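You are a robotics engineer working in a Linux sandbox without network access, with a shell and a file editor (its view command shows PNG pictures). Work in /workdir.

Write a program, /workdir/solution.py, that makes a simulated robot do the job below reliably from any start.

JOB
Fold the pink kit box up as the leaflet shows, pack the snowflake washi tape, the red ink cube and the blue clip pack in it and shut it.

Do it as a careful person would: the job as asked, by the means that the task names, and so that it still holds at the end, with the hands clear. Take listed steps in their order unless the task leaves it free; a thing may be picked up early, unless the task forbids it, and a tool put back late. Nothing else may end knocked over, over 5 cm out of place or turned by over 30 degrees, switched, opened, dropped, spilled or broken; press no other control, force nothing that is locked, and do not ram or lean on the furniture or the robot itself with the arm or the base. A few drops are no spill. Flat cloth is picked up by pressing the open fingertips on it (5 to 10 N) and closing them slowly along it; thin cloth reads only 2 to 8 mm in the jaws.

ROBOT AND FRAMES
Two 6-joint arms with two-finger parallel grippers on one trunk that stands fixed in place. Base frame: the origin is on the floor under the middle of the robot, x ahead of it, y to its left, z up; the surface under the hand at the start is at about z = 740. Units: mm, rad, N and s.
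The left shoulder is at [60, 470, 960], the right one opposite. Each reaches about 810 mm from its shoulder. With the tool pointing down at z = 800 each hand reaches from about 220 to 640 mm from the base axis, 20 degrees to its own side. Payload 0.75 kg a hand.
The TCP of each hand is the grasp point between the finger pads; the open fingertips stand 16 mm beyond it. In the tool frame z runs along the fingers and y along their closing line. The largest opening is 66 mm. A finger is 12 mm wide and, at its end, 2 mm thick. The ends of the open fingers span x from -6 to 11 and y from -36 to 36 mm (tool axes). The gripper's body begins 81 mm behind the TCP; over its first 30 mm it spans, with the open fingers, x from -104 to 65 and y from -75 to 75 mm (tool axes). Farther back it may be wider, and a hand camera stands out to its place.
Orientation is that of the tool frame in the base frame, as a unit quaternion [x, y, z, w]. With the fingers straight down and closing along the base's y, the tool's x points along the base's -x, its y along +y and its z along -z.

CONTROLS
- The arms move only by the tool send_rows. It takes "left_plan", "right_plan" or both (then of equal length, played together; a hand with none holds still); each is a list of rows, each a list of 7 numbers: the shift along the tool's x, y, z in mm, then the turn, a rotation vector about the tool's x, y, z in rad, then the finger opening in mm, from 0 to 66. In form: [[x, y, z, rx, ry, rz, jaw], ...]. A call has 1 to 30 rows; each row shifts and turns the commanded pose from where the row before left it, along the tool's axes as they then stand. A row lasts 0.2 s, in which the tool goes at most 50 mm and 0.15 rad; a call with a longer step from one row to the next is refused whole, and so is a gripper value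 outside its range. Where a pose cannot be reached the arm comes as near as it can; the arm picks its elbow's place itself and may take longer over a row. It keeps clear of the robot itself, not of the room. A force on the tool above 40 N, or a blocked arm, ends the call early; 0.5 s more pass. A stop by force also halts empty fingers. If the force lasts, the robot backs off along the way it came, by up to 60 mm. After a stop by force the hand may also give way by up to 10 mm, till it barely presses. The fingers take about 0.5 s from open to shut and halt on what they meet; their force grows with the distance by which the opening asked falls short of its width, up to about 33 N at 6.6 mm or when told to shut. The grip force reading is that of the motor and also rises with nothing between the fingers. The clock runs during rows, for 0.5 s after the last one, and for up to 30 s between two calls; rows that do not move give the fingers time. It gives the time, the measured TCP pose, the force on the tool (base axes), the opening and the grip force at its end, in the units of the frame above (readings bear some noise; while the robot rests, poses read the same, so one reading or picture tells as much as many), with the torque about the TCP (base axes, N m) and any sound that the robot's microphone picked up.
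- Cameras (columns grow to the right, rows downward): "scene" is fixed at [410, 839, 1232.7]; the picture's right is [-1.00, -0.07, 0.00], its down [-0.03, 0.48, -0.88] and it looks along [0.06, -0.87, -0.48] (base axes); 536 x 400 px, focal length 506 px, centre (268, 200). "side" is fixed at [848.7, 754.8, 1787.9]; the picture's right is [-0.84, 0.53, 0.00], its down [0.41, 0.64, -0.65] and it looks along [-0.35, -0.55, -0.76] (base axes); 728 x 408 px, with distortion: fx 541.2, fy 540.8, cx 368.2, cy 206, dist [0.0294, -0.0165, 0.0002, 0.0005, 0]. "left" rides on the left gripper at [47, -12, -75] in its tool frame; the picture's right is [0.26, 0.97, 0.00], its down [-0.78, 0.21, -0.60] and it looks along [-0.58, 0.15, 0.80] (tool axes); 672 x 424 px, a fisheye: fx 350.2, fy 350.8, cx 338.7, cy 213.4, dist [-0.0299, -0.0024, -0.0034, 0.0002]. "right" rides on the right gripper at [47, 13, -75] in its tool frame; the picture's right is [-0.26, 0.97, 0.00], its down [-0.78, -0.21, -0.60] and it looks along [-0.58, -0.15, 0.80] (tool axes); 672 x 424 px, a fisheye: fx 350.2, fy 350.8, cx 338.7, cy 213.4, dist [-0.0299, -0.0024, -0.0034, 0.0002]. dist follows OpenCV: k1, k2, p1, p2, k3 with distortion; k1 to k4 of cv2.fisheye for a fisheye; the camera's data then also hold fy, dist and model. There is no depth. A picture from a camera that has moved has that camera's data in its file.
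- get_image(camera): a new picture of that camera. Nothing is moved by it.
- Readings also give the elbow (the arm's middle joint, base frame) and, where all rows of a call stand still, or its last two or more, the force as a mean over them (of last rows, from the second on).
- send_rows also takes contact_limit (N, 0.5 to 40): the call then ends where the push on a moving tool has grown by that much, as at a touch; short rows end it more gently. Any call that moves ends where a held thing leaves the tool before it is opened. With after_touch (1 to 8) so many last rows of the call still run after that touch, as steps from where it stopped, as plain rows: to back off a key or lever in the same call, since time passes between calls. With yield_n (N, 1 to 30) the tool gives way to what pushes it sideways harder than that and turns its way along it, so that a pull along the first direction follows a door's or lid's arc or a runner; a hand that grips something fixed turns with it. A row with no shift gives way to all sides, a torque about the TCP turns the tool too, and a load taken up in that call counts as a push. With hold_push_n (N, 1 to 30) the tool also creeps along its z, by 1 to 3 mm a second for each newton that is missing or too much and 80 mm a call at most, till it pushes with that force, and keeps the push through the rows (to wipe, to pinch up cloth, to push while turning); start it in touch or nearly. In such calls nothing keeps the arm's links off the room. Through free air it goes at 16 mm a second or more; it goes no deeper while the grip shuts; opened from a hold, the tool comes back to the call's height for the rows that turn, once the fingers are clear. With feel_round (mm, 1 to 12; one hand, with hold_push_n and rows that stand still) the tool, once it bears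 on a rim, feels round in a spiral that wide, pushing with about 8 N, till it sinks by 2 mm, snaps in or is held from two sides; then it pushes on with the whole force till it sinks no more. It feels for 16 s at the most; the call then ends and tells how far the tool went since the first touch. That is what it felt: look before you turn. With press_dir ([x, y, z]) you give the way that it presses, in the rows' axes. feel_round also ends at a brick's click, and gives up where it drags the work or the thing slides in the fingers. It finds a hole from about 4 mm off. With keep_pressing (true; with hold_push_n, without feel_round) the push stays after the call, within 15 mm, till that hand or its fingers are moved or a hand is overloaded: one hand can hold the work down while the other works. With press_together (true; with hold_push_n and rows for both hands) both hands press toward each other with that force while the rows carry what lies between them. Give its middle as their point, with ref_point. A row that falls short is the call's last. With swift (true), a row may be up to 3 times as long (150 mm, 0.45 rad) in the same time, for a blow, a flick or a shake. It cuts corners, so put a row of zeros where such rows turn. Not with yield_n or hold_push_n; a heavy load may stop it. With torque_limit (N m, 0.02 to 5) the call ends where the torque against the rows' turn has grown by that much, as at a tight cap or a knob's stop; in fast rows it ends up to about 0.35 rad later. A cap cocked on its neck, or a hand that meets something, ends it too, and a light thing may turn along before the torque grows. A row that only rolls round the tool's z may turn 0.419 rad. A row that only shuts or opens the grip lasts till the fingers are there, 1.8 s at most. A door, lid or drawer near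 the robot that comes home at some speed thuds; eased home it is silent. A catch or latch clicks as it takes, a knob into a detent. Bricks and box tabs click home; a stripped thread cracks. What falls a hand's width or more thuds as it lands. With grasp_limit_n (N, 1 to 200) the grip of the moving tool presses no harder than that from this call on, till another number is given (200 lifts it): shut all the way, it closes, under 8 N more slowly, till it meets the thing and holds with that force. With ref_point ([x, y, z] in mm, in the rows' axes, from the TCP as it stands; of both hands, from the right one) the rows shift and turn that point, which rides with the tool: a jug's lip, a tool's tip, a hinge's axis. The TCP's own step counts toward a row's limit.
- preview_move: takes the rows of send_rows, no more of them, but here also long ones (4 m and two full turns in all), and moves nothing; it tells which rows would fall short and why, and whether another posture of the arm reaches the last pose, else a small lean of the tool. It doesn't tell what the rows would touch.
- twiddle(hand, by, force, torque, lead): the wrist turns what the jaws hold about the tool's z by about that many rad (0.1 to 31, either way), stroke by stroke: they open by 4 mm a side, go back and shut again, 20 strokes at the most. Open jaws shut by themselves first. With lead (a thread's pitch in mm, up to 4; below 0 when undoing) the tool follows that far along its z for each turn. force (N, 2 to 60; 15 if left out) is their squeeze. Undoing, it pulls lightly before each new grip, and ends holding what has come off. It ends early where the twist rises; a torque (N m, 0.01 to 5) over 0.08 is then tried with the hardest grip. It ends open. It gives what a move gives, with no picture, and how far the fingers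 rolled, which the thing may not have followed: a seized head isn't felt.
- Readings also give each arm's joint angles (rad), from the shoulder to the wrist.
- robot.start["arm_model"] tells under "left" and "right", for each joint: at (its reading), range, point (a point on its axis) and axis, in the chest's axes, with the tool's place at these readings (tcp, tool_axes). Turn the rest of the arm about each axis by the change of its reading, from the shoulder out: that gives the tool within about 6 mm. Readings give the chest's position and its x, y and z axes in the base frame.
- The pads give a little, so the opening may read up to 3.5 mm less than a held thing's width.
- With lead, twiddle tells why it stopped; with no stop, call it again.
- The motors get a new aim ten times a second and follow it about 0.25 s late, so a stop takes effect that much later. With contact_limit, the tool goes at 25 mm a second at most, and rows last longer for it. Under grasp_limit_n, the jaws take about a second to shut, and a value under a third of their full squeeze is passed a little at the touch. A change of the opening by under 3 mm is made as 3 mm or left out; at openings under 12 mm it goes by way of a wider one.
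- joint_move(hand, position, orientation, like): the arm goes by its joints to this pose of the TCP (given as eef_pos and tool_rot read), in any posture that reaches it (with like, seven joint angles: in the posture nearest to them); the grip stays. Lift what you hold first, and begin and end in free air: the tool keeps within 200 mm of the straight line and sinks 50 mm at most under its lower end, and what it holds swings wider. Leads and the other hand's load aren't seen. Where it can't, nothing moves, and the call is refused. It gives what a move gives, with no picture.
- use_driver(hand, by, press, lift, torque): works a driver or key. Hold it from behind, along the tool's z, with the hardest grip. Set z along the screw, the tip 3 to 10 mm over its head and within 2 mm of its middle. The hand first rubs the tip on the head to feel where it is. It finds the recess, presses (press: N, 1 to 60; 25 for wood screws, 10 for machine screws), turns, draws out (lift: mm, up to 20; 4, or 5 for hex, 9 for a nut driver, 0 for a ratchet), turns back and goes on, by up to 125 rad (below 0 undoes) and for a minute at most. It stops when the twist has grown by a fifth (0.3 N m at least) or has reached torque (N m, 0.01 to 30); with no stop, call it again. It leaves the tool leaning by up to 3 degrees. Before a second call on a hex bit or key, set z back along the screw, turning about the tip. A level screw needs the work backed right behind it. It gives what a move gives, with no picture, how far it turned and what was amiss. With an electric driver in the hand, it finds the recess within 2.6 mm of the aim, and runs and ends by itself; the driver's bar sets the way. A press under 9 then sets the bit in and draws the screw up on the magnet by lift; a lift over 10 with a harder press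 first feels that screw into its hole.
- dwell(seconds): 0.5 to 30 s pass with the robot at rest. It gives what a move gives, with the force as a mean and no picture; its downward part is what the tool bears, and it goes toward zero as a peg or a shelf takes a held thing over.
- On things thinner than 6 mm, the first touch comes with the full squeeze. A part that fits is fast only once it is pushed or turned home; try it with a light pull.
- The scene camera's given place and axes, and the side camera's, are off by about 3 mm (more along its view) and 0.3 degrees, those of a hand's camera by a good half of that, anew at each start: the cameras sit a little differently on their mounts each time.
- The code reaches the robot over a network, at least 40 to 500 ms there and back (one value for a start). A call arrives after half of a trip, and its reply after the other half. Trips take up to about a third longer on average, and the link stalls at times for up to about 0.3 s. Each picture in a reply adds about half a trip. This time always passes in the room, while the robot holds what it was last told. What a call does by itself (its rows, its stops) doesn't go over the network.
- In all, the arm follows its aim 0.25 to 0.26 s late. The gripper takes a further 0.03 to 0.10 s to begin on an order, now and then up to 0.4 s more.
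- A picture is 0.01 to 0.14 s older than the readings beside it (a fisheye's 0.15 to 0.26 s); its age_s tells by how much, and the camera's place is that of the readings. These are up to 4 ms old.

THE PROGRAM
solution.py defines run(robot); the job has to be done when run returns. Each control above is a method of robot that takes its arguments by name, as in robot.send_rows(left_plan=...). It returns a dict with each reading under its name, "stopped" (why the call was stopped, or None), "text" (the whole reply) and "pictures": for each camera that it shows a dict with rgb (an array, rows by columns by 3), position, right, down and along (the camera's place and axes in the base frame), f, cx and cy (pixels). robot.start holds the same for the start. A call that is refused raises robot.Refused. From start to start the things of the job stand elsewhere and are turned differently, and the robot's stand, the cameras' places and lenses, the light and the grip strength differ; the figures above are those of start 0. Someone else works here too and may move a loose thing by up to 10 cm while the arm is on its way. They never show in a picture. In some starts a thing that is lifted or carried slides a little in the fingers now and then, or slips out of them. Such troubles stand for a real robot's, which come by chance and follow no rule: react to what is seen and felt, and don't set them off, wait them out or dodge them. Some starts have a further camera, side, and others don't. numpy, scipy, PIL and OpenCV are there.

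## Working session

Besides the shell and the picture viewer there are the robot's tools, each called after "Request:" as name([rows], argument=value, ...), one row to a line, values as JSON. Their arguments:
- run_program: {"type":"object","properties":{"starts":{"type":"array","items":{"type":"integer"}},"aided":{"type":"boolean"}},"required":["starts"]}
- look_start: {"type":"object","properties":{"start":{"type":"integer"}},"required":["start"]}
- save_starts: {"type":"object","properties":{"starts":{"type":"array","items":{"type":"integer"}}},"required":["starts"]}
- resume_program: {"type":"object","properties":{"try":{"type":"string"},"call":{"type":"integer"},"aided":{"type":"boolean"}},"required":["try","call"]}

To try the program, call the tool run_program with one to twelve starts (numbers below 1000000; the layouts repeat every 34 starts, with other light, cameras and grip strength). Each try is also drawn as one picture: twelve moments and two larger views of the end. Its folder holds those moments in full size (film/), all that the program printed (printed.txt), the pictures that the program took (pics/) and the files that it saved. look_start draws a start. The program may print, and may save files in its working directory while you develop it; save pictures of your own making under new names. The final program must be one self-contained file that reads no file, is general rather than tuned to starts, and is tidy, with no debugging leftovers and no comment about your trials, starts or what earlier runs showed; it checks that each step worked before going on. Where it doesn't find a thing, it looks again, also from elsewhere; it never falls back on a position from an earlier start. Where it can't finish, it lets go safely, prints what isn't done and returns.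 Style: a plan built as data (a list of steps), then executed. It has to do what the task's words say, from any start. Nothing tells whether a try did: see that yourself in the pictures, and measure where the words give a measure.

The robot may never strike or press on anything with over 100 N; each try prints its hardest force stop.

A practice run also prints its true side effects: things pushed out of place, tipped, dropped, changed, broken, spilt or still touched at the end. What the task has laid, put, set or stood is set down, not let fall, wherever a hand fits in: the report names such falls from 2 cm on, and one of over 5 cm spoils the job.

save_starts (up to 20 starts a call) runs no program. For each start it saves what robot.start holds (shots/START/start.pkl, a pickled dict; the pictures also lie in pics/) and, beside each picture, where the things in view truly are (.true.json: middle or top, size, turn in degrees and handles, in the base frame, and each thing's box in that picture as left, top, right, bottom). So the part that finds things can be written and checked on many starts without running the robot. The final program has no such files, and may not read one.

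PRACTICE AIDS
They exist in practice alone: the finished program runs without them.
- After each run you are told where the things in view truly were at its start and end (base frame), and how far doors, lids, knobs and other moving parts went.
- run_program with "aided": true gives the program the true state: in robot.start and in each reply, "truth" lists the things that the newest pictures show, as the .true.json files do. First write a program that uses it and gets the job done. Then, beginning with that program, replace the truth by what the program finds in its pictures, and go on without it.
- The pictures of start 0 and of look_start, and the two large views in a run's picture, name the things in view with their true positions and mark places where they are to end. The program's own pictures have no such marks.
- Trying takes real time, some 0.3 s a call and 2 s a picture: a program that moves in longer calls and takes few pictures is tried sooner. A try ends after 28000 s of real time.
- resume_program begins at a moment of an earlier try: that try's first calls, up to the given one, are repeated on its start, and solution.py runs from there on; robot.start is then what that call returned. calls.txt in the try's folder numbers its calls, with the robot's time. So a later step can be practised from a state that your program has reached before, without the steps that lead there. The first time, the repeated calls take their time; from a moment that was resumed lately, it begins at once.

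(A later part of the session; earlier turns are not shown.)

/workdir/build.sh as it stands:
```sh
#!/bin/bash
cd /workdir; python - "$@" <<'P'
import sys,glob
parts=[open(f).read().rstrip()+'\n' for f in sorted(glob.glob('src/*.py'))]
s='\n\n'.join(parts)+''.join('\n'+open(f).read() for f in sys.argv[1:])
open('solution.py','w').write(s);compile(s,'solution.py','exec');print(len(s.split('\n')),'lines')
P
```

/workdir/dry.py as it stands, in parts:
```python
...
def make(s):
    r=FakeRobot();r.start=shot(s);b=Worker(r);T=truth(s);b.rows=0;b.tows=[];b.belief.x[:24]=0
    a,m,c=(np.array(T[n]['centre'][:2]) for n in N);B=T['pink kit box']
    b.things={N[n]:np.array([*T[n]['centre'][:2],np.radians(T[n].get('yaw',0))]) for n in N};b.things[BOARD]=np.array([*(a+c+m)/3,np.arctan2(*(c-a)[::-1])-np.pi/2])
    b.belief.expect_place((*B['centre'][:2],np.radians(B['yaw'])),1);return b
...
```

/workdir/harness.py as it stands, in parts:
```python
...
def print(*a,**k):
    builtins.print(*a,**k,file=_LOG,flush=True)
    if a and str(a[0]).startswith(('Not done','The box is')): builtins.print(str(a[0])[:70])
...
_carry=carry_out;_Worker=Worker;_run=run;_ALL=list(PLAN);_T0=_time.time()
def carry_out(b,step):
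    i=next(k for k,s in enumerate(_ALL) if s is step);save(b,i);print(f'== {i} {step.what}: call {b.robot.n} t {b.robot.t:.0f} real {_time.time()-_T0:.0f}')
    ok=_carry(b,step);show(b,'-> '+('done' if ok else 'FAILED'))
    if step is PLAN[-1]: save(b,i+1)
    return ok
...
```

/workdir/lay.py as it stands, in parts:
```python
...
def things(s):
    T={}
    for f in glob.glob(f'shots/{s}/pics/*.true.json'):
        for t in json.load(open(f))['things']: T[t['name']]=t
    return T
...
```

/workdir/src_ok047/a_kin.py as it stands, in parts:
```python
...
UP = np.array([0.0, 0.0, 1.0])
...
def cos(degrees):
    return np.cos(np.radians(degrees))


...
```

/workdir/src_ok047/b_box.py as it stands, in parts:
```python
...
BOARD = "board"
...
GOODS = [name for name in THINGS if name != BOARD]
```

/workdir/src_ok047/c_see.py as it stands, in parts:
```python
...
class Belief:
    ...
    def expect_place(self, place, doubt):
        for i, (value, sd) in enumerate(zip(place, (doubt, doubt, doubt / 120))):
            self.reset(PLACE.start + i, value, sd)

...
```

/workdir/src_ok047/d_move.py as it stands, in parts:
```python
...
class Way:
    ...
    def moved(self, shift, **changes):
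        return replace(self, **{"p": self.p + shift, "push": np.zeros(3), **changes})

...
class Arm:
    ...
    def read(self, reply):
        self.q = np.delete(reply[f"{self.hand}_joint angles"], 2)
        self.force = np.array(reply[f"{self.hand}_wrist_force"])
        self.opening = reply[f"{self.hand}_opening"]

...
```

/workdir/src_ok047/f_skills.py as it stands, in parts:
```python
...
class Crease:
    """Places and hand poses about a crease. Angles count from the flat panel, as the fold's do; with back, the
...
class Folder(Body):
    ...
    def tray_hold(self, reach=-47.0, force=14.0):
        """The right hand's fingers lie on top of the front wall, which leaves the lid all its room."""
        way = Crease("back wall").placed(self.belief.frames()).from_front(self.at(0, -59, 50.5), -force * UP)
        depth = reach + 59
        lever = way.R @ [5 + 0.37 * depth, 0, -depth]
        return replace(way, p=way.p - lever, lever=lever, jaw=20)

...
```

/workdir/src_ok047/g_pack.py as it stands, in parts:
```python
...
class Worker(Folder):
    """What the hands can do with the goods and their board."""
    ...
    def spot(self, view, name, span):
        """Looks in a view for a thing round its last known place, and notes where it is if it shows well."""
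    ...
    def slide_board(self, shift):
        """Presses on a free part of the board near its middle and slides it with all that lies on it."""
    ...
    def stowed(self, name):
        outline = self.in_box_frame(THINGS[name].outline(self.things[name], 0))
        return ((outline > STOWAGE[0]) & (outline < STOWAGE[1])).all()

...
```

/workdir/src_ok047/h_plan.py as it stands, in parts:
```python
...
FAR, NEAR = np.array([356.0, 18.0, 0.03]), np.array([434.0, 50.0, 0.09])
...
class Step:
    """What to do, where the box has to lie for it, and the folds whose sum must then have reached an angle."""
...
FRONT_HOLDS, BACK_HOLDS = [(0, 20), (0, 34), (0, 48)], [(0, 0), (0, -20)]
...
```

View /workdir/v/a.png

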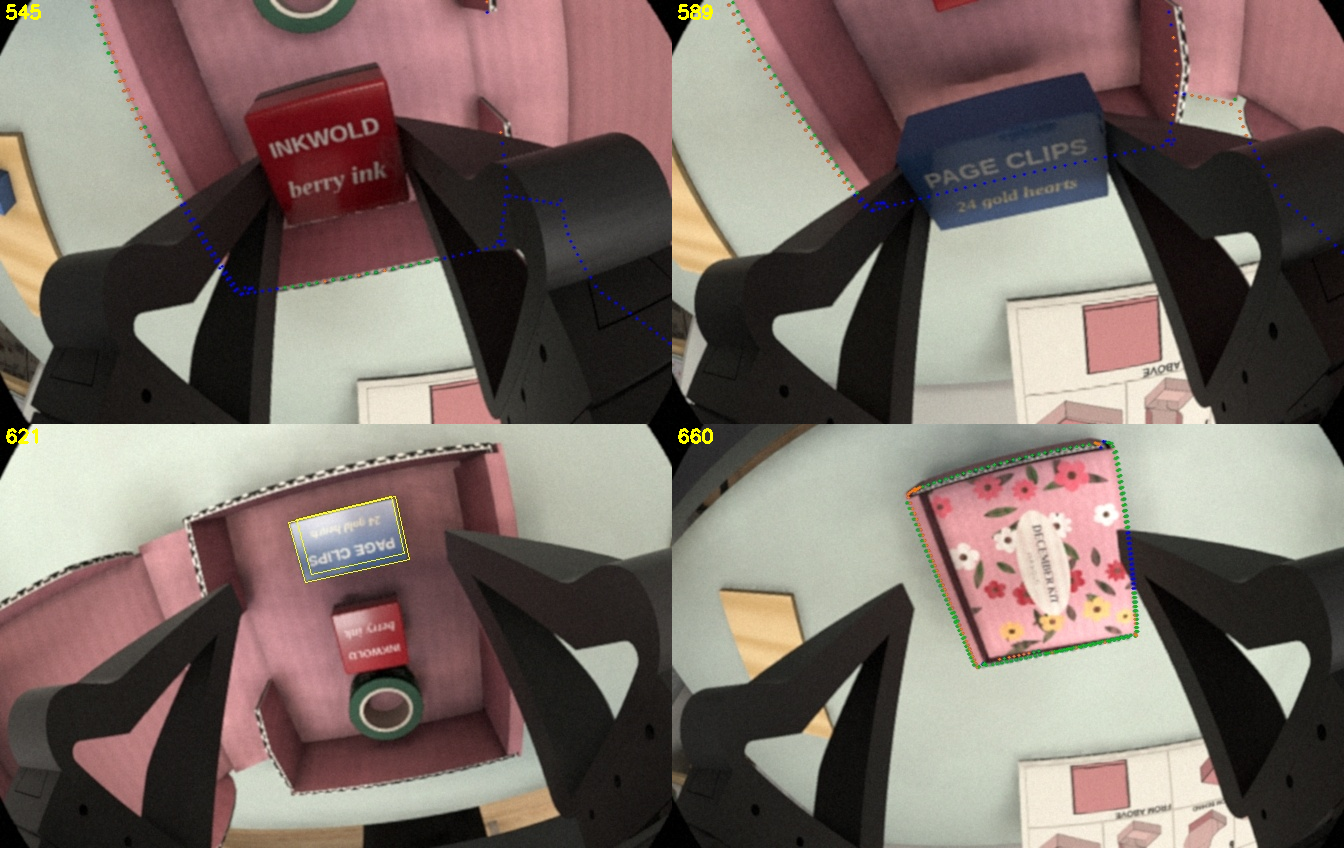

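```bash
cd /workdir && cat > ed.py <<'E'
class F:
    def __init__(s,n): import glob;s.p=glob.glob(f'/workdir/src/{n}*.py')[0];s.s=open(s.p).read()
    def __call__(s,a,b):
        assert s.s.count(a)==1,(a,s.s.count(a));s.s=s.s.replace(a,b);open(s.p,'w').write(s.s);return s
    def between(s,a,b,new):
        i=s.s.index(a);j=s.s.index(b,i) if b else len(s.s);s.s=s.s[:i]+new+s.s[j:];open(s.p,'w').write(s.s);return s
E
python - <<'E'
from ed import F
f=F('c_')
f("        return x, information, int((abs(miss) < 1.5).sum()), clear","        return x, information, int((abs(miss) < np.maximum(1.5, np.linalg.norm(gradient, axis=1))).sum()), clear")
f("(48, 40, 32, 24, 18, 12, 8, 5, 4, 3)","(48, 40, 32, 24, 18, 12, 8, 5, 4, 4)")
f("            scale, change = max(0.8, span / 4), np.zeros(len(x))","            scale, change = np.maximum(max(0.8, span / 4), 0.5 * np.linalg.norm(gradient, axis=1)), np.zeros(len(x))")
f=F('f_')
f("        length, force = 153 + 47.3 * cos(min(opposite, 16)), 7 if opposite < 4 else 3.5","        length, force = 153 + (47.3 * cos(min(opposite, 16)) if opposite < 45 else 1), 3.5 if 4 < opposite < 45 else 7")
f("        press = self.tray_hold(-35, 8)\n","        press = self.tray_hold(-35, 4).moved(UP, push=-4 * UP)\n")
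f=F('g_')
f("self.slide_board(shift * (1 - 8 / np.linalg.norm(shift)))","self.slide_board(shift)")
f('''        for other in GOODS if seen and name == BOARD else ():
            self.things.setdefault(other, self.things[BOARD])
            self.spot(view, other, 160)
''','''        for other in GOODS if seen and name == BOARD else ():
            if other not in self.things or not self.stowed(other):
                self.spot(view, other, 160 if other in self.things else 400)
''')
f=F('h_')
f("    tries: int = 4\n","    tries: int = 4\n    primer: \"Step\" = None\n")
f.between("PLAN = [","    *[Step(f\"fold the {ear}",'''START_LEFT = Step("start the left side", Worker.start_side, ("left",), FAR, ("left side",), 5, 6)
START_RIGHT = Step("start the right side", Worker.start_side, ("right",), NEAR, ("right side",), 5, 6)
START_FRONT = Step("start the front wall", Worker.lift_edge, (Crease("front wall"), 98.2, 7, 36, FRONT_HOLDS), FAR, ("front wall",), 4, 6)
START_BACK = Step("start the back wall", Worker.lift_edge, (Crease("back wall"), 209.5, 7, 28, BACK_HOLDS), FAR, ("back wall", "lid"), 3, 6)
PLAN = [
    Step("find the box", Worker.get_ready),
    Step("slide the board aside", Worker.clear_board),
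    Step("bring the box between the arms", Worker.calibrate_arms, (), FAR),
    START_LEFT,
    START_RIGHT,
    Step("fold the left side up", Worker.fold_up, ("left side", 47.3, 150, [(14, 0), (30, 0), (48, 0)]), NEAR, ("left side",), 70, 5, START_LEFT),
    Step("fold the right side up", Worker.fold_up, ("right side", 47.3, 150, [(-14, 0), (-30, 0), (-48, 0)]), FAR, ("right side",), 70, 5, START_RIGHT),
''')
f.between('    Step("start the front wall", Worker.lift_edge, (Crease("front wall"), 98.2, 7, 36, FRONT_HOLDS), FAR, ("front wall",), 4, 6),\n    Step("fold','    Step("crease the wall','''    START_FRONT,
    Step("fold the front wall up", Worker.fold_up, ("front wall", 98.2, 92, FRONT_HOLDS), FAR, ("front wall",), 30, 5, START_FRONT),
''')
f.between('    Step("start the back wall", Worker.lift_edge, (Crease("back wall"), 209.5, 7, 28, BACK_HOLDS), FAR, ("back wall", "lid"), 3, 6),\n    Step("raise','    Step("fold the back wall up"','''    START_BACK,
    Step("raise the back wall", Worker.fold_up, ("back wall", 209.5, 102, BACK_HOLDS), FAR, ("back wall", "lid"), 38, 5, START_BACK),
''')
f("            if step.station is not None and","            if step.primer and not carry_out(worker, step.primer):\n                return False\n            if step.station is not None and")
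E
python - <<'E'
s=open('/workdir/harness.py').read()
s=s.replace("def carry_out(b,step):\n    i=next(k for k,s in enumerate(_ALL) if s is step);","def carry_out(b,step):\n    if _sys._getframe(1).f_code.co_name!='run': return _carry(b,step)\n    i=next(k for k,s in enumerate(_ALL) if s is step);")
open('/workdir/harness.py','w').write(s)
E
echo 'def run(robot): drive(robot)' > x0.py; ./build.sh harness.py x0.py; timeout 300 python dry.py 33 | cut -c1-400
cat > t24.py <<'E'
"station margins per step"
from dry import *
import dry,copy,off
class Stop(Exception): pass
b=make(29);steps=[int(a) for a in sys.argv[1:]]
for i,st in enumerate(PLAN):
    if i in steps:
        c0=st.station;res=[]
        def _q(*a):
            if str(a[0]).strip()=='plan': raise Stop(a[1])
        off.print=_q;dry._print(i,st.what,c0)
        for dy in (40,20,0,-20):
            row=''
            for yaw in (-7,0,7):
                for dx in (-30,-15,0,15,30):
                    c=copy.copy(b);c.belief=copy.deepcopy(b.belief);c.arms={h:copy.copy(a) for h,a in b.arms.items()};c.things=dict(b.things)
                    c.belief.expect_place(c0+[dx,dy,np.radians(yaw)],1)
                    try: st.skill(c,*st.arguments);v=99
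                    except Stop as e: v=e.args[0]
                    row+=f'{v:4d}'
                row+=' |'
            dry._print(f'{dy:4d}:',row,flush=True)
        off.print=dry._p
    if i>=max(steps): break
    carry_out(b,st)
E
nohup python t24.py 3 4 5 6 9 12 13 16 17 18 19 20 23 24 > /tmp/scan.txt 2>&1 &
```

```text
1898 lines
33 rows 3931 cpu 31 [2] tows 3  [4] tows 1  [6] tows 1 
```

Request:
run_program(starts=[0,1,2,3], aided=true)

```text
start 0: the program ran to its end; ended at 1534 s after 624 calls; force stops 0; side effects: none; picture: runs/048_start0/film.png
truly, at the start (base frame, mm): pink kit box middle [431.0, 146.0, 741.0], turned -51.0 degrees; snowflake washi tape middle [393.0, -103.0, 757.0], turned 31.0 degrees; pink kit box inside top [432.0, 147.0, 743.0], turned -51.0 degrees; red ink cube middle [421.0, -177.0, 757.0], turned -161.0 degrees; blue clip pack middle [424.0, -256.0, 757.0], turned -175.0 degrees; pink kit box front wall middle [360.0, 89.0, 741.0], turned to -0.0 degrees (shut 90.0, open 0.0); pink kit box wall top middle [339.0, 73.0, 741.0], turned to -0.0 degrees (shut 90.0, open 0.0); pink kit box inner wall middle [318.0, 56.0, 741.0], turned to 0.0 degrees (shut 90.0, open 0.0); pink kit box left front ear middle [296.0, 166.0, 741.0], turned to -0.0 degrees (shut 90.0, open 0.0); pink kit box left side middle [368.0, 224.0, 741.0], turned to -0.0 degrees (shut 90.0, open 0.0); pink kit box right front ear middle [421.0, 10.0, 741.0], turned to -0.0 degrees (shut 90.0, open 0.0); pink kit box right side middle [493.0, 67.0, 741.0], turned to -0.0 degrees (shut 90.0, open 0.0); pink kit box back wall middle [501.0, 202.0, 741.0], turned to -0.0 degrees (shut 90.0, open 0.0); pink kit box left back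 ear middle [439.0, 280.0, 741.0], turned to 0.0 degrees (shut 90.0, open 0.0); goods board middle [413.0, -179.0, 744.0], turned -169.0 degrees; pink kit box right back ear middle [563.0, 123.0, 741.0], turned to 0.0 degrees (shut 90.0, open 0.0)
truly, at the end (base frame, mm): pink kit box middle [354.0, 53.0, 741.0], turned -1.0 degrees; snowflake washi tape middle [311.0, 55.0, 752.0], turned 30.0 degrees; pink kit box inside top [354.0, 54.0, 743.0], turned -1.0 degrees; red ink cube middle [354.0, 54.0, 752.0], turned 179.0 degrees; blue clip pack middle [391.0, 51.0, 752.0], turned -91.0 degrees; pink kit box lid flap middle [355.0, 104.0, 909.0], turned to 40.9 degrees (shut 90.0, open 0.0); pink kit box lid middle [356.0, 134.0, 838.0], turned to 51.8 degrees (shut 90.0, open 0.0); pink kit box left lid wing middle [282.0, 118.0, 837.0], turned to 84.7 degrees (shut 90.0, open 0.0); pink kit box right lid wing middle [429.0, 115.0, 837.0], turned to 84.5 degrees (shut 90.0, open 0.0); pink kit box back wall middle [356.0, 134.0, 760.0], turned to 51.6 degrees (shut 90.0, open 0.0); goods board middle [411.0, -176.0, 744.0], turned -168.0 degrees; pink kit box left back ear middle [305.0, 118.0, 765.0], turned to 86.5 degrees (shut 90.0, open 0.0); pink kit box right back ear middle [406.0, 116.0, 765.0], turned to 86.5 degrees (shut 90.0, open 0.0); pink kit box left side middle [277.0, 54.0, 765.0], turned to 89.2 degrees (shut 90.0, open 0.0); pink kit box right side middle [431.0, 51.0, 765.0], turned to 89.2 degrees (shut 90.0, open 0.0)
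truly, parts that move: pink kit box front wall turns from 90 (shut) to 0 (open) degrees: -0 at the start, -1.5 to 91.2 on the way, 89.4 at the end; pink kit box wall top turns from 90 (shut) to 0 (open) degrees: -0 at the start, -0.5 to 90.5 on the way, 89.5 at the end; pink kit box inner wall turns from 90 (shut) to 0 (open) degrees: 0 at the start, -0.3 to 110.3 on the way, 89.6 at the end; pink kit box left front ear turns from 90 (shut) to 0 (open) degrees: -0 at the start, -16.3 to 146.6 on the way, 89.6 at the end; pink kit box left side turns from 90 (shut) to 0 (open) degrees: -0 at the start, -0 to 142 on the way, 89.2 at the end; pink kit box right front ear turns from 90 (shut) to 0 (open) degrees: -0 at the start, -6.9 to 145.8 on the way, 89.6 at the end; pink kit box right side turns from 90 (shut) to 0 (open) degrees: -0 at the start, -0 to 137.8 on the way, 89.2 at the end; pink kit box back wall turns from 90 (shut) to 0 (open) degrees: -0 at the start, -5.5 to 90.6 on the way, 51.6 at the end
The box is folded, packed and shut.

start 1: the program ran to its end; ended at 775 s after 361 calls; force stops 0; side effects: kb board was pushed out of place; picture: runs/048_start1/film.png
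truly, at the start (base frame, mm): pink kit box middle [335.0, 33.0, 741.0], turned -111.0 degrees; snowflake washi tape middle [296.0, -212.0, 757.0], turned 57.0 degrees; pink kit box inside top [337.0, 32.0, 743.0], turned -111.0 degrees; red ink cube middle [353.0, -267.0, 757.0], turned -135.0 degrees; blue clip pack middle [390.0, -336.0, 757.0], turned -149.0 degrees; pink kit box right side middle [300.0, -61.0, 741.0], turned to -0.0 degrees (shut 90.0, open 0.0); pink kit box right front ear middle [213.0, -28.0, 741.0], turned to -0.0 degrees (shut 90.0, open 0.0); pink kit box front wall middle [251.0, 65.0, 741.0], turned to -0.0 degrees (shut 90.0, open 0.0); pink kit box wall top middle [226.0, 75.0, 741.0], turned to -0.0 degrees (shut 90.0, open 0.0); pink kit box right back ear middle [383.0, -93.0, 741.0], turned to 0.0 degrees (shut 90.0, open 0.0); pink kit box inner wall middle [201.0, 84.0, 741.0], turned to 0.0 degrees (shut 90.0, open 0.0); pink kit box back wall middle [420.0, 0.0, 741.0], turned to -0.0 degrees (shut 90.0, open 0.0); pink kit box left side middle [371.0, 126.0, 741.0], turned to -0.0 degrees (shut 90.0, open 0.0); pink kit box left front ear middle [285.0, 159.0, 741.0], turned to -0.0 degrees (shut 90.0, open 0.0); pink kit box left back ear middle [455.0, 94.0, 741.0], turned to 0.0 degrees (shut 90.0, open 0.0); pink kit box right lid wing middle [470.0, -115.0, 741.0], turned to 0.0 degrees (shut 90.0, open 0.0)
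truly, at the end (base frame, mm): pink kit box middle [351.0, 18.0, 742.0], turned 0.0 degrees; snowflake washi tape middle [296.0, -275.0, 757.0], turned 57.0 degrees; pink kit box inside top [351.0, 20.0, 743.0], turned 0.0 degrees; red ink cube middle [354.0, -329.0, 757.0], turned -135.0 degrees; blue clip pack middle [392.0, -398.0, 757.0], turned -149.0 degrees; goods board middle [348.0, -334.0, 744.0], turned -143.0 degrees; pink kit box lid flap middle [353.0, 274.0, 742.0], turned to 0.0 degrees (shut 90.0, open 0.0); pink kit box left lid wing middle [263.0, 197.0, 742.0], turned to 1.3 degrees (shut 90.0, open 0.0); pink kit box lid middle [352.0, 193.0, 741.0], turned to -0.0 degrees (shut 90.0, open 0.0); pink kit box right lid wing middle [442.0, 196.0, 742.0], turned to 1.3 degrees (shut 90.0, open 0.0); pink kit box inner wall middle [350.0, -126.0, 742.0], turned to -0.1 degrees (shut 90.0, open 0.0); pink kit box back wall middle [352.0, 108.0, 742.0], turned to 0.0 degrees (shut 90.0, open 0.0); pink kit box left back ear middle [299.0, 84.0, 768.0], turned to 85.3 degrees (shut 90.0, open 0.0); pink kit box wall top middle [350.0, -99.0, 742.0], turned to -0.3 degrees (shut 90.0, open 0.0); pink kit box right back ear middle [406.0, 83.0, 769.0], turned to 84.8 degrees (shut 90.0, open 0.0); pink kit box front wall middle [351.0, -72.0, 742.0], turned to 0.3 degrees (shut 90.0, open 0.0)
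truly, parts that move: pink kit box right side turns from 90 (shut) to 0 (open) degrees: -0 at the start, -0.2 to 137.3 on the way, 80.6 at the end; pink kit box right front ear turns from 90 (shut) to 0 (open) degrees: -0 at the start, -5.8 to 145.4 on the way, 84.8 at the end; pink kit box front wall turns from 90 (shut) to 0 (open) degrees: -0 at the start, -5.1 to 3.3 on the way, 0.3 at the end; pink kit box wall top turns from 90 (shut) to 0 (open) degrees: -0 at the start, -0.4 to 1.6 on the way, -0.3 at the end; pink kit box right back ear turns from 90 (shut) to 0 (open) degrees: 0 at the start, -5.8 to 145.5 on the way, 84.8 at the end; pink kit box inner wall turns from 90 (shut) to 0 (open) degrees: 0 at the start, -0.4 to 3 on the way, -0.1 at the end; pink kit box back wall turns from 90 (shut) to 0 (open) degrees: -0 at the start, -1.9 to 10.4 on the way, 0 at the end; pink kit box left side turns from 90 (shut) to 0 (open) degrees: -0 at the start, -0 to 142.9 on the way, 84.1 at the end
Not done: start the front wall; fold the front wall up; crease the wal

start 2: the program ran to its end; ended at 1462 s after 572 calls; force stops 0; side effects: none; picture: runs/048_start2/film.png
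truly, at the start (base frame, mm): pink kit box middle [395.0, 121.0, 741.0], turned -87.0 degrees; snowflake washi tape middle [323.0, -212.0, 757.0], turned -170.0 degrees; pink kit box inside top [397.0, 121.0, 743.0], turned -87.0 degrees; red ink cube middle [324.0, -133.0, 757.0], turned -2.0 degrees; blue clip pack middle [349.0, -58.0, 757.0], turned -16.0 degrees; goods board middle [332.0, -134.0, 744.0], turned -10.0 degrees; pink kit box front wall middle [305.0, 117.0, 741.0], turned to -0.0 degrees (shut 90.0, open 0.0); pink kit box wall top middle [278.0, 115.0, 741.0], turned to -0.0 degrees (shut 90.0, open 0.0); pink kit box inner wall middle [252.0, 114.0, 741.0], turned to 0.0 degrees (shut 90.0, open 0.0); pink kit box left front ear middle [298.0, 216.0, 741.0], turned to -0.0 degrees (shut 90.0, open 0.0); pink kit box right front ear middle [308.0, 17.0, 741.0], turned to -0.0 degrees (shut 90.0, open 0.0); pink kit box left side middle [391.0, 221.0, 741.0], turned to -0.0 degrees (shut 90.0, open 0.0); pink kit box right side middle [400.0, 21.0, 741.0], turned to -0.0 degrees (shut 90.0, open 0.0); pink kit box back wall middle [486.0, 125.0, 741.0], turned to -0.0 degrees (shut 90.0, open 0.0); pink kit box left back ear middle [480.0, 225.0, 741.0], turned to 0.0 degrees (shut 90.0, open 0.0); pink kit box right back ear middle [490.0, 25.0, 741.0], turned to 0.0 degrees (shut 90.0, open 0.0)
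truly, at the end (base frame, mm): pink kit box middle [343.0, 86.0, 741.0], turned 2.0 degrees; snowflake washi tape middle [307.0, 111.0, 752.0], turned -168.0 degrees; pink kit box inside top [343.0, 88.0, 743.0], turned 2.0 degrees; red ink cube middle [346.0, 89.0, 752.0], turned 1.0 degrees; blue clip pack middle [390.0, 88.0, 752.0], turned -87.0 degrees; pink kit box lid flap middle [340.0, 200.0, 910.0], turned to 51.6 degrees (shut 90.0, open 0.0); pink kit box lid middle [340.0, 199.0, 835.0], turned to 31.4 degrees (shut 90.0, open 0.0); pink kit box left lid wing middle [264.0, 181.0, 842.0], turned to 74.1 degrees (shut 90.0, open 0.0); pink kit box right lid wing middle [414.0, 185.0, 842.0], turned to 84.6 degrees (shut 90.0, open 0.0); pink kit box back wall middle [341.0, 169.0, 759.0], turned to 46.0 degrees (shut 90.0, open 0.0); pink kit box left back ear middle [291.0, 150.0, 765.0], turned to 85.8 degrees (shut 90.0, open 0.0); pink kit box right back ear middle [392.0, 153.0, 765.0], turned to 85.8 degrees (shut 90.0, open 0.0); goods board middle [331.0, -130.0, 744.0], turned -11.0 degrees; pink kit box left side middle [266.0, 84.0, 765.0], turned to 89.1 degrees (shut 90.0, open 0.0); pink kit box right side middle [420.0, 88.0, 765.0], turned to 89.2 degrees (shut 90.0, open 0.0); pink kit box wall top middle [345.0, 23.0, 789.0], turned to 89.4 degrees (shut 90.0, open 0.0)
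truly, parts that move: pink kit box front wall turns from 90 (shut) to 0 (open) degrees: -0 at the start, -4 to 90.9 on the way, 89.4 at the end; pink kit box wall top turns from 90 (shut) to 0 (open) degrees: -0 at the start, -0.2 to 89.8 on the way, 89.4 at the end; pink kit box inner wall turns from 90 (shut) to 0 (open) degrees: 0 at the start, 0 to 109.9 on the way, 89.8 at the end; pink kit box left front ear turns from 90 (shut) to 0 (open) degrees: -0 at the start, -18.3 to 145.8 on the way, 89.6 at the end; pink kit box right front ear turns from 90 (shut) to 0 (open) degrees: -0 at the start, -6.7 to 146 on the way, 89.6 at the end; pink kit box left side turns from 90 (shut) to 0 (open) degrees: -0 at the start, -0 to 142.7 on the way, 89.1 at the end; pink kit box right side turns from 90 (shut) to 0 (open) degrees: -0 at the start, -0 to 137.7 on the way, 89.2 at the end; pink kit box back wall turns from 90 (shut) to 0 (open) degrees: -0 at the start, -1.5 to 90.6 on the way, 46 at the end
The box is folded, packed and shut.

start 3: the program ran to its end; ended at 774 s after 334 calls; force stops 0; side effects: kb board was pushed out of place; picture: runs/048_start3/film.png
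truly, at the start (base frame, mm): pink kit box middle [454.0, 199.0, 741.0], turned 15.0 degrees; snowflake washi tape middle [286.0, -100.0, 757.0], turned 105.0 degrees; pink kit box inside top [453.0, 200.0, 743.0], turned 15.0 degrees; red ink cube middle [365.0, -94.0, 757.0], turned -87.0 degrees; blue clip pack middle [442.0, -113.0, 757.0], turned -101.0 degrees; goods board middle [364.0, -102.0, 744.0], turned -95.0 degrees; pink kit box left side middle [357.0, 172.0, 741.0], turned to -0.0 degrees (shut 90.0, open 0.0); pink kit box left front ear middle [381.0, 83.0, 741.0], turned to -0.0 degrees (shut 90.0, open 0.0); pink kit box left back ear middle [333.0, 259.0, 741.0], turned to 0.0 degrees (shut 90.0, open 0.0); pink kit box front wall middle [477.0, 111.0, 741.0], turned to -0.0 degrees (shut 90.0, open 0.0); pink kit box wall top middle [484.0, 86.0, 741.0], turned to -0.0 degrees (shut 90.0, open 0.0); pink kit box back wall middle [430.0, 286.0, 741.0], turned to -0.0 degrees (shut 90.0, open 0.0); pink kit box inner wall middle [491.0, 60.0, 741.0], turned to 0.0 degrees (shut 90.0, open 0.0); pink kit box left lid wing middle [320.0, 347.0, 741.0], turned to 0.0 degrees (shut 90.0, open 0.0); pink kit box right side middle [550.0, 225.0, 741.0], turned to -0.0 degrees (shut 90.0, open 0.0); pink kit box lid middle [407.0, 368.0, 741.0], turned to -0.0 degrees (shut 90.0, open 0.0)
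truly, at the end (base frame, mm): pink kit box middle [346.0, 14.0, 741.0], turned -1.0 degrees; snowflake washi tape middle [283.0, -263.0, 757.0], turned 109.0 degrees; pink kit box inside top [346.0, 16.0, 743.0], turned -1.0 degrees; red ink cube middle [362.0, -250.0, 757.0], turned -83.0 degrees; blue clip pack middle [439.0, -264.0, 757.0], turned -97.0 degrees; goods board middle [361.0, -264.0, 744.0], turned -91.0 degrees; pink kit box lid flap middle [349.0, 270.0, 742.0], turned to 0.0 degrees (shut 90.0, open 0.0); pink kit box left lid wing middle [259.0, 193.0, 742.0], turned to 1.3 degrees (shut 90.0, open 0.0); pink kit box lid middle [348.0, 189.0, 742.0], turned to -0.0 degrees (shut 90.0, open 0.0); pink kit box right lid wing middle [438.0, 191.0, 742.0], turned to 1.3 degrees (shut 90.0, open 0.0); pink kit box inner wall middle [345.0, -130.0, 742.0], turned to -0.1 degrees (shut 90.0, open 0.0); pink kit box wall top middle [345.0, -103.0, 742.0], turned to -0.3 degrees (shut 90.0, open 0.0); pink kit box left back ear middle [294.0, 80.0, 767.0], turned to 85.1 degrees (shut 90.0, open 0.0); pink kit box back wall middle [347.0, 104.0, 741.0], turned to 0.0 degrees (shut 90.0, open 0.0); pink kit box right back ear middle [401.0, 79.0, 769.0], turned to 85.0 degrees (shut 90.0, open 0.0); pink kit box front wall middle [345.0, -76.0, 742.0], turned to 0.4 degrees (shut 90.0, open 0.0)
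truly, parts that move: pink kit box left side turns from 90 (shut) to 0 (open) degrees: -0 at the start, -0 to 143.5 on the way, 84.5 at the end; pink kit box left front ear turns from 90 (shut) to 0 (open) degrees: -0 at the start, -20.6 to 145.8 on the way, 85.2 at the end; pink kit box left back ear turns from 90 (shut) to 0 (open) degrees: 0 at the start, -20.5 to 145.5 on the way, 85.1 at the end; pink kit box front wall turns from 90 (shut) to 0 (open) degrees: -0 at the start, -2.1 to 2.8 on the way, 0.4 at the end; pink kit box wall top turns from 90 (shut) to 0 (open) degrees: -0 at the start, -0.4 to 0.8 on the way, -0.3 at the end; pink kit box back wall turns from 90 (shut) to 0 (open) degrees: -0 at the start, -4 to 10.4 on the way, 0 at the end; pink kit box inner wall turns from 90 (shut) to 0 (open) degrees: 0 at the start, -0.4 to 1.2 on the way, -0.1 at the end; pink kit box left lid wing turns from 90 (shut) to 0 (open) degrees: 0 at the start, 0 to 1.4 on the way, 1.3 at the end
Not done: start the front wall; fold the front wall up; crease the wal
```

```bash
cd /workdir; cat > lg.py <<'E'
"lg.py RUN START [steps...] : summary or the detail of some steps"
import sys,glob,re
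f=sorted(glob.glob(f'/workdir/runs/{sys.argv[1]}*_start{sys.argv[2]}/log.txt'))[-1];L=open(f).read().split('\n');want=set(sys.argv[3:]);cur=None
if not want:
    o=''
    for l in L:
        m=re.match(r'== (\d+) .*call (\d+)',l)
        if m: o+=f' [{m[1]}@{m[2]}]'
        elif l.startswith('While'): o+=' !'+l.split(': ',1)[1][:45]
        elif 'FAIL' in l and 'look' in l: o+=' x'+l.split()[1]+':'+l.split()[4]
        elif l.startswith('   !') and 'click' not in l: o+=' ?'+l[5:60]
        elif l.startswith('== end'): o+='\n'+l
        elif 'go: tight' in l: o+=' tight'+l.split()[-1][:4]
        elif l.startswith('Traceback'): o+=' TRACEBACK'
    print(sys.argv[2],o)
for l in L:
    m=re.match(r'== (\w+)',l)
    if m: cur=m[1]
    if cur in want: print(l[:165])
E
for s in 0 1 2 3; do python lg.py 048 $s; done; python lg.py 048 1 11 | head -28; python lg.py 048 0 11 12; cat /tmp/scan.txt
```

```text
0  [0@0] [1@21] [2@35] [3@85] [4@103] [5@130] [6@149] [7@186] [8@202] [9@218] [10@234] [11@250] [12@340] [13@359] [14@376] ?386 stopped in row 7 (right hand): the held thing left  ?388 stopped in row 7 (right hand): the held thing left  [15@397] [16@415] [17@434] [18@452] [19@477] x480:39/83 [20@497] [21@516] [22@540] [23@556] [24@572] [25@612] [26@612]
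== end: call 624 t 1534 real 1507 fw=89 wt=90 iw=90 lfe=90 ls=89 rfe=90 rs=89 bw=52 lbe=86 rbe=86 llw=85 lid=52 flap=41 rlw=84
1  [0@0] [1@21] [2@35] x51:23/144 [3@85] [4@103] [5@138] x155:44/88 [6@157] [7@185] [8@201] [9@217] [10@233] [11@249]
== end: call 361 t 775 real 735 rs=81 rfe=85 fw=0 wt=-0 rbe=85 iw=-0 bw=0 ls=84 lfe=85 lbe=85 rlw=1 llw=1 lid=-0 flap=0
2  [0@0] [1@21] [2@35] [3@85] [4@103] [5@130] [6@149] [7@186] [8@202] [9@218] [10@234] [11@250] [12@268] [13@287] [14@304] ?315 stopped in row 7 (right hand): the held thing left  [15@324] [16@342] [17@361] [18@379] [19@404] [20@421] [21@440] [22@464] [23@480] [24@496] x536:43/209 !the shut box is not to be seen [25@536] x542:27/198 x546:52/162 x546:98/207 x554:96/217 x557:81/210 x557:103/290 [26@559]
== end: call 572 t 1462 real 1403 fw=89 wt=89 iw=90 lfe=90 rfe=90 ls=89 rs=89 bw=46 lbe=86 rbe=86 llw=74 lid=31 flap=52 rlw=85
3  [0@0] [1@21] [2@35] [3@66] [4@84] [5@111] [6@130] [7@158] [8@174] [9@190] [10@206] [11@222]
== end: call 334 t 774 real 718 ls=84 lfe=85 lbe=85 fw=0 wt=-0 bw=0 iw=-0 llw=1 rs=81 lid=-0 flap=0 rlw=1 rbe=85 rfe=85
== 11 start the front wall: call 249 t 570 real 530
   plan 30 right ('front wall', 1, 0)
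   look 252 right ok 191/190 s1 [ 1.1  0.5 -0.5] 
   look 256 right ok 98/98 s0 [ 1.2  0.3 -0.4] 
260 find_edge:1266 r 352,16,0  |@1,-146,5 e 1,-1,0 F -1,-10,2 o41.1
261 lift_edge:1280 r 352,16,0  |@-7,-118,63 e -7,11,1 F -0,-0,-3 o39.8
262 lift_edge:1281 r 352,16,0  |@-7,-130,31 e -7,14,5 F 0,2,1 o39.8
263 lift_edge:1282 r 352,16,0  |@-1,-153,65 e -1,1,-1 F -0,-0,-1 o39.8
   look 267 right ok 167/164 s3 [ 1.2  0.9 -0.7] 
   plan 30 right ('front wall', 1, 0)
   look 270 right ok 193/192 s1 [ 0.8  1.2 -0.7] 
   look 274 right ok 105/108 s0 [ 1.1  0.3 -0.6] 
278 find_edge:1266 r 352,17,0  |@-0,-146,5 e -0,-1,0 F -2,-10,1 o41.1
279 lift_edge:1280 r 352,16,0  |@-10,-119,62 e -10,10,1 F -0,-0,-3 o39.8
280 lift_edge:1281 r 352,16,0  |@-7,-132,28 e -7,13,3 F 1,2,1 o39.8
281 lift_edge:1282 r 352,16,0  |@-0,-155,63 e -0,-1,-1 F -0,-0,-1 o39.8
   look 285 right ok 170/167 s3 [ 1.2  0.5 -0.8] 
   plan 30 right ('front wall', 1, 0)
   look 288 right ok 191/190 s0 [ 1.   0.8 -0.8] 
   look 292 right ok 102/105 s0 [ 1.1  0.8 -0.7] 
296 find_edge:1266 r 352,17,0  |@1,-146,5 e 1,-1,0 F -1,-9,1 o41.1
297 lift_edge:1280 r 352,17,0  |@-7,-118,62 e -7,11,0 F 0,-1,-2 o39.8
298 lift_edge:1281 r 352,17,0  |@-6,-130,30 e -6,14,5 F 0,1,2 o39.8
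299 lift_edge:1282 r 352,17,0  |@0,-155,65 e 0,-1,-0 F -0,-0,-1 o39.8
   look 303 right ok 164/159 s3 [ 0.9  0.9 -0.7] 
   plan 30 right ('front wall', 1, 0)
   look 306 right ok 194/191 s0 [ 1.   0.8 -0.8] 
   look 310 right ok 106/106 s0 [ 1.3  0.7 -0.7] 
== 11 start the front wall: call 250 t 637 real 583
   plan 30 right ('front wall', 1, 0)
   look 253 right ok 184/185 s0 [-0.1  2.6  0.1] 
   look 257 right ok 99/100 s0 [-0.3  2.5  0.1] 
261 find_edge:1266 r 357,7,2  |@-1,-145,6 e -1,-0,0 F 0,-7,2 o41.0
262 lift_edge:1280 r 357,7,2  |@-9,-119,61 e -9,10,-1 F 0,-0,-3 o39.9
263 lift_edge:1281 r 357,7,2  |@-8,-129,30 e -8,14,4 F 0,2,1 o39.9
264 lift_edge:1282 r 357,7,2  |@-0,-155,64 e -0,-1,-1 F -0,1,-1 o39.9
   look 268 right ok 164/164 s3 [-0.5  2.3 -0.1] 
   plan 30 right ('front wall', 1, 0)
   look 271 right ok 191/186 s0 [-0.7  2.3 -0.1] 
   look 275 right ok 97/93 s0 [-0.6  2.7 -0.1] 
279 find_edge:1266 r 357,7,2  |@-0,-146,5 e -0,-1,-0 F -0,-9,0 o41.4
280 lift_edge:1280 r 357,7,2  |@-8,-119,62 e -8,10,0 F -0,0,-2 o39.9
281 lift_edge:1281 r 357,7,2  |@-8,-131,29 e -8,14,4 F 0,1,1 o39.9
282 lift_edge:1282 r 357,7,2  |@-2,-154,65 e -2,0,-0 F -0,0,-2 o39.9
   look 286 right ok 162/161 s3 [-0.9  2.5 -0.1] 
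   plan 30 right ('front wall', 1, 0)
   look 289 right ok 191/189 s0 [-0.9  2.5 -0.1] 
   look 293 right ok 98/95 s0 [-0.9  2.6 -0.1] 
297 find_edge:1266 r 357,8,2  |@-1,-146,6 e -1,-0,0 F -0,-8,1 o41.0
298 lift_edge:1280 r 357,8,2  |@-10,-119,61 e -10,9,-1 F 1,0,-2 o39.9
299 lift_edge:1281 r 357,8,2  |@-8,-130,29 e -8,13,4 F 1,1,1 o39.9
300 lift_edge:1282 r 357,7,2  |@-1,-155,64 e -1,-2,-1 F 0,0,-1 o39.9
   look 304 right ok 165/165 s3 [-1.1  2.1 -0.3] 
   plan 30 right ('front wall', 1, 0)
   look 307 right ok 186/186 s0 [-1.2  2.2 -0.3] 
   look 311 right ok 102/104 s0 [-0.1  2.1 -0.3] 
315 find_edge:1266 r 356,8,2  |@-0,-145,6 e -0,-0,0 F -1,-7,2 o41.0
316 lift_edge:1280 r 356,8,2 fw=1 |@-10,-117,61 e -10,11,-1 F -0,-1,-2 o39.9
317 lift_edge:1281 r 356,8,2  |@-7,-129,28 e -7,15,3 F 0,-1,1 o39.9
318 lift_edge:1282 r 356,8,2  |@-1,-156,65 e -1,-2,-0 F 0,-1,-3 o39.9
   look 322 right ok 165/164 s3 [-0.3  2.2 -0.4] 
   plan 30 right ('front wall', 1, 0)
   look 325 right ok 189/187 s0 [-0.7  2.  -0.3] 
   look 329 right ok 98/95 s0 [-0.1  2.  -0.3] 
333 find_edge:1266 r 356,8,2  |@1,-146,5 e 1,-1,0 F 0,-7,3 o41.0
334 lift_edge:1280 r 356,8,2 fw=26 wt=11 iw=10 |@-2,-127,60 e -2,2,-2 F 3,-4,-2 o40.3
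335 lift_edge:1281 r 356,8,2 fw=13 wt=5 iw=5 |@-3,-139,27 e -3,5,2 F -0,-5,2 o40.7
336 lift_edge:1282 r 356,8,2 fw=9 wt=1 iw=1 |@-0,-155,62 e -0,-1,-3 F -0,-0,-1 o39.9
   look 340 right ok 154/154 s1 [-0.2  2.2 -0.4] 
340 -> done 356,8,2 
== 12 fold the front wall up: call 340 t 820 real 774
   plan 8 right ('front wall', -1, 22)
   look 343 right ok 175/173 s0 [ 0.1  1.4 -0.3] 
   look 347 right ok 114/121 s0 [ 0.2  1.6 -0.3] 
351 find_edge:1266 r 356,8,2 fw=6 |@-2,-143,7 e -2,1,0 F -2,-5,2 o40.3
353 fold_up:1309 r 356,8,2 fw=86 wt=7 iw=6 lfe=89 rfe=89 |@-2,-46,93 e -2,-0,-1 F -4,-5,1 o40.3
355 fold_up:1311 r 356,8,2 fw=49 wt=1 iw=1 lfe=86 rfe=85 |@0,-113,65 e 0,0,-1 F 2,3,-1 o39.9
356 fold_up:1313 r 356,8,2  |@2,-154,147 e 2,-0,-1 F 3,2,-1 o39.9
   look 357 right ok 107/116 s0 [ 0.3  1.7 -0.3] 
359 -> done 356,8,2 
3 start the left side [356.    18.     0.03]
  40:    8   9  11   6  -5 |   9   9  15  14   4 |   9   9  17  18  14 |
  20:    9   9   7   1 -99 |   9   9  14  11   4 |   9   9  17  14  14 |
   0:    9   9   8   3  -4 |   9   9  11   6   1 |   9   9  14  14  11 |
 -20:    9   9  12   8   2 |   9   9   7   1  -9 |   9   9  14  12   7 |
4 start the right side [434.    50.     0.09]
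  40:   -3 -14-105-113-119 |  -3-104-111-119-119 |   0   0  -3-119-119 |
  20:    0 -14 -14-103-110 |   0   0   0-108-118 |   0   0   0   0   0 |
   0:    0   0   0   0 -31 |   0   0   0   0   0 |   0   0   0   0   0 |
 -20:    0   0   0   0   0 |   0   0   0   0   0 |   0   0   0   0   0 |
5 fold the left side up [434.    50.     0.09]
  40:   -4   9  13   8 -18 |   0  13  14  10   8 |   6  18  18  11  12 |
  20:   -4   9  11   7   6 |   2  13  13   9   8 |   6  18  14  11  11 |
   0:    2   9   8   6   6 |   2  13   9   9   8 |   6  14  13  11  11 |
 -20:    2   2   6   6   6 |   2  11   6   9   8 |   6  12   7  11  10 |
6 fold the right side up [356.    18.     0.03]
  40:    2   7   7   6  -5 |   1   1   1   1   1 |   2   2   2   2   2 |
  20:    2   5   7   1 -99 |   1   1   1   1   1 |   2   2   2   2   2 |
   0:    2   3   1   1  -4 |   3   2   1   1   1 |   2   2   2   2   2 |
 -20:    2   1   1   1   1 |   3   3   2   1  -9 |   2   2   2   2   2 |
9 fold the left front ear in [356.    18.     0.03]
  40:    6  18  22  20  24 |  18  22  22  28  28 |  22  22  26  28  28 |
  20:    6  18  22  22  25 |  18  22  22  28  28 |  22  22  27  28  28 |
   0:    6  18  22  22  28 |  18  22  22  28  28 |  22  22  27  28  28 |
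 -20:    6  18  22  22  28 |  18  22  22  28  28 |  22  22  27  28  28 |
12 fold the front wall up [356.    18.     0.03]
  40:    5   5   5   5   5 |   5   5   5   5   4 |   8   8   8   6   6 |
  20:    5   5   5   5   5 |   5   5   5   5   5 |   8   8   8   8   6 |
   0:    5   5   5   5   5 |   5   5   5   5   5 |   8   8   8   8   8 |
 -20:    5   5   5   5   5 |   5   5   5   5   5 |   7   7   7   7   7 |
13 crease the wall top [356.    18.     0.03]
  40:    6   6   6   6   4 |   6   6   6   6   2 |   6   6   6   6 -99 |
  20:    6   6   6   6   6 |   6   6   6   6   6 |   6   6   6   6   6 |
   0:    6   6   6   6   6 |   6   6   6   6   6 |   6   6   6   6   6 |
 -20:    6   6   6   6   6 |   6   6   6   6   6 |   6   6   6   6   6 |
16 raise the back wall [356.    18.     0.03]
  40:    6   6   6   6   3 |   1   4   4   4   4 |   3   4   4   4   4 |
  20:    6   6   6   6   6 |   6   4   4   4   4 |   5   4   4   4   4 |
   0:   10   9   6   6   6 |  10   9   4   4   4 |   6   4   4   4   4 |
 -20:   10  10  10   6   6 |  11   9   9   6   4 |   6   6   3   4   4 |
17 fold the back wall up [356.    18.     0.03]
  40:   22  22  22  22  22 |  22  22  22  22  22 |  19  22  22  22  22 |
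  20:   22  22  22  22  22 |  22  22  22  22  22 |  19  20  22  22  22 |
   0:   22  22  22  22  22 |  22  22  22  22  22 |  17  18  20  22  22 |
 -20:   22  22  22  22  22 |  22  22  22  22  22 |  15  17  19  21  22 |
18 fold the left lid wing [342.  60.   0.]
  40:   21  21  17  13  10 |  16  23  24  26  25 |  16  16  23  24  27 |
  20:   22  23  19  16  13 |  16  23  24  26  26 |  16  16  23  24  27 |
   0:   23  24  22  18  15 |  16  23  24  27  26 |  16  16  23  24  27 |
 -20:   23  24  24  21  18 |  16  23  24  27  27 |  16  16  23  24  27 |
19 fold the right lid wing [342.  60.   0.]
  40:   27  27  27  14  -1 |  27  27  27  27  18 |  27  27  27  27  27 |
  20:   27  27  25  14-120 |  27  27  27  27  18 |  27  27  27  27  27 |
   0:   27  26  18-116-120 |  27  27  27  25  16 |  27  27  27  27  27 |
 -20:   26  19   3-120-120 |  27  27  26  18   0 |  27  27  27  27  25 |
20 fold the lid flap [342.  60.   0.]
  40:   30  30  30  30  30 |  30  30  30  30  30 |  30  30  30  30  30 |
  20:   30  30  30  30  30 |  30  30  30  30  30 |  30  30  30  30  30 |
   0:   30  30  30  30  30 |  30  30  30  30  30 |  30  30  30  30  30 |
 -20:   30  30  30  30  30 |  30  30  30  30  30 |  30  30  30  30  30 |
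23 pack the clip pack [356.    18.     0.03]
  40:    2 -97-104-110-110 |  -4  -8-102-110-110 |  -5  -2-101-110-110 |
  20:   -5 -10   7   6-101 |   4  -3   9   7-100 | -10  -5  10   8 -98 |
   0:   14  16  12  10  10 |  15  15  10  10  10 |  11  12  10  10  10 |
 -20:   -3   6  16  16  11 |   0   1  15  14  10 |  -4  -6  13  12  10 |
24 shut the lid [342.  60.   0.]
  40:   18  18  18  18  18 |  18  18  18  18  18 |  18  18  18  18  18 |
  20:   18  18  18  18  18 |  18  18  18  18  18 |  18  18  18  18  18 |
   0:   18  18  18  18  18 |  18  18  18  18  18 |  18  18  18  18  18 |
 -20:   18  18  18  18  18 |  18  18  18  18  18 |  18  18  18  18  18 |
```

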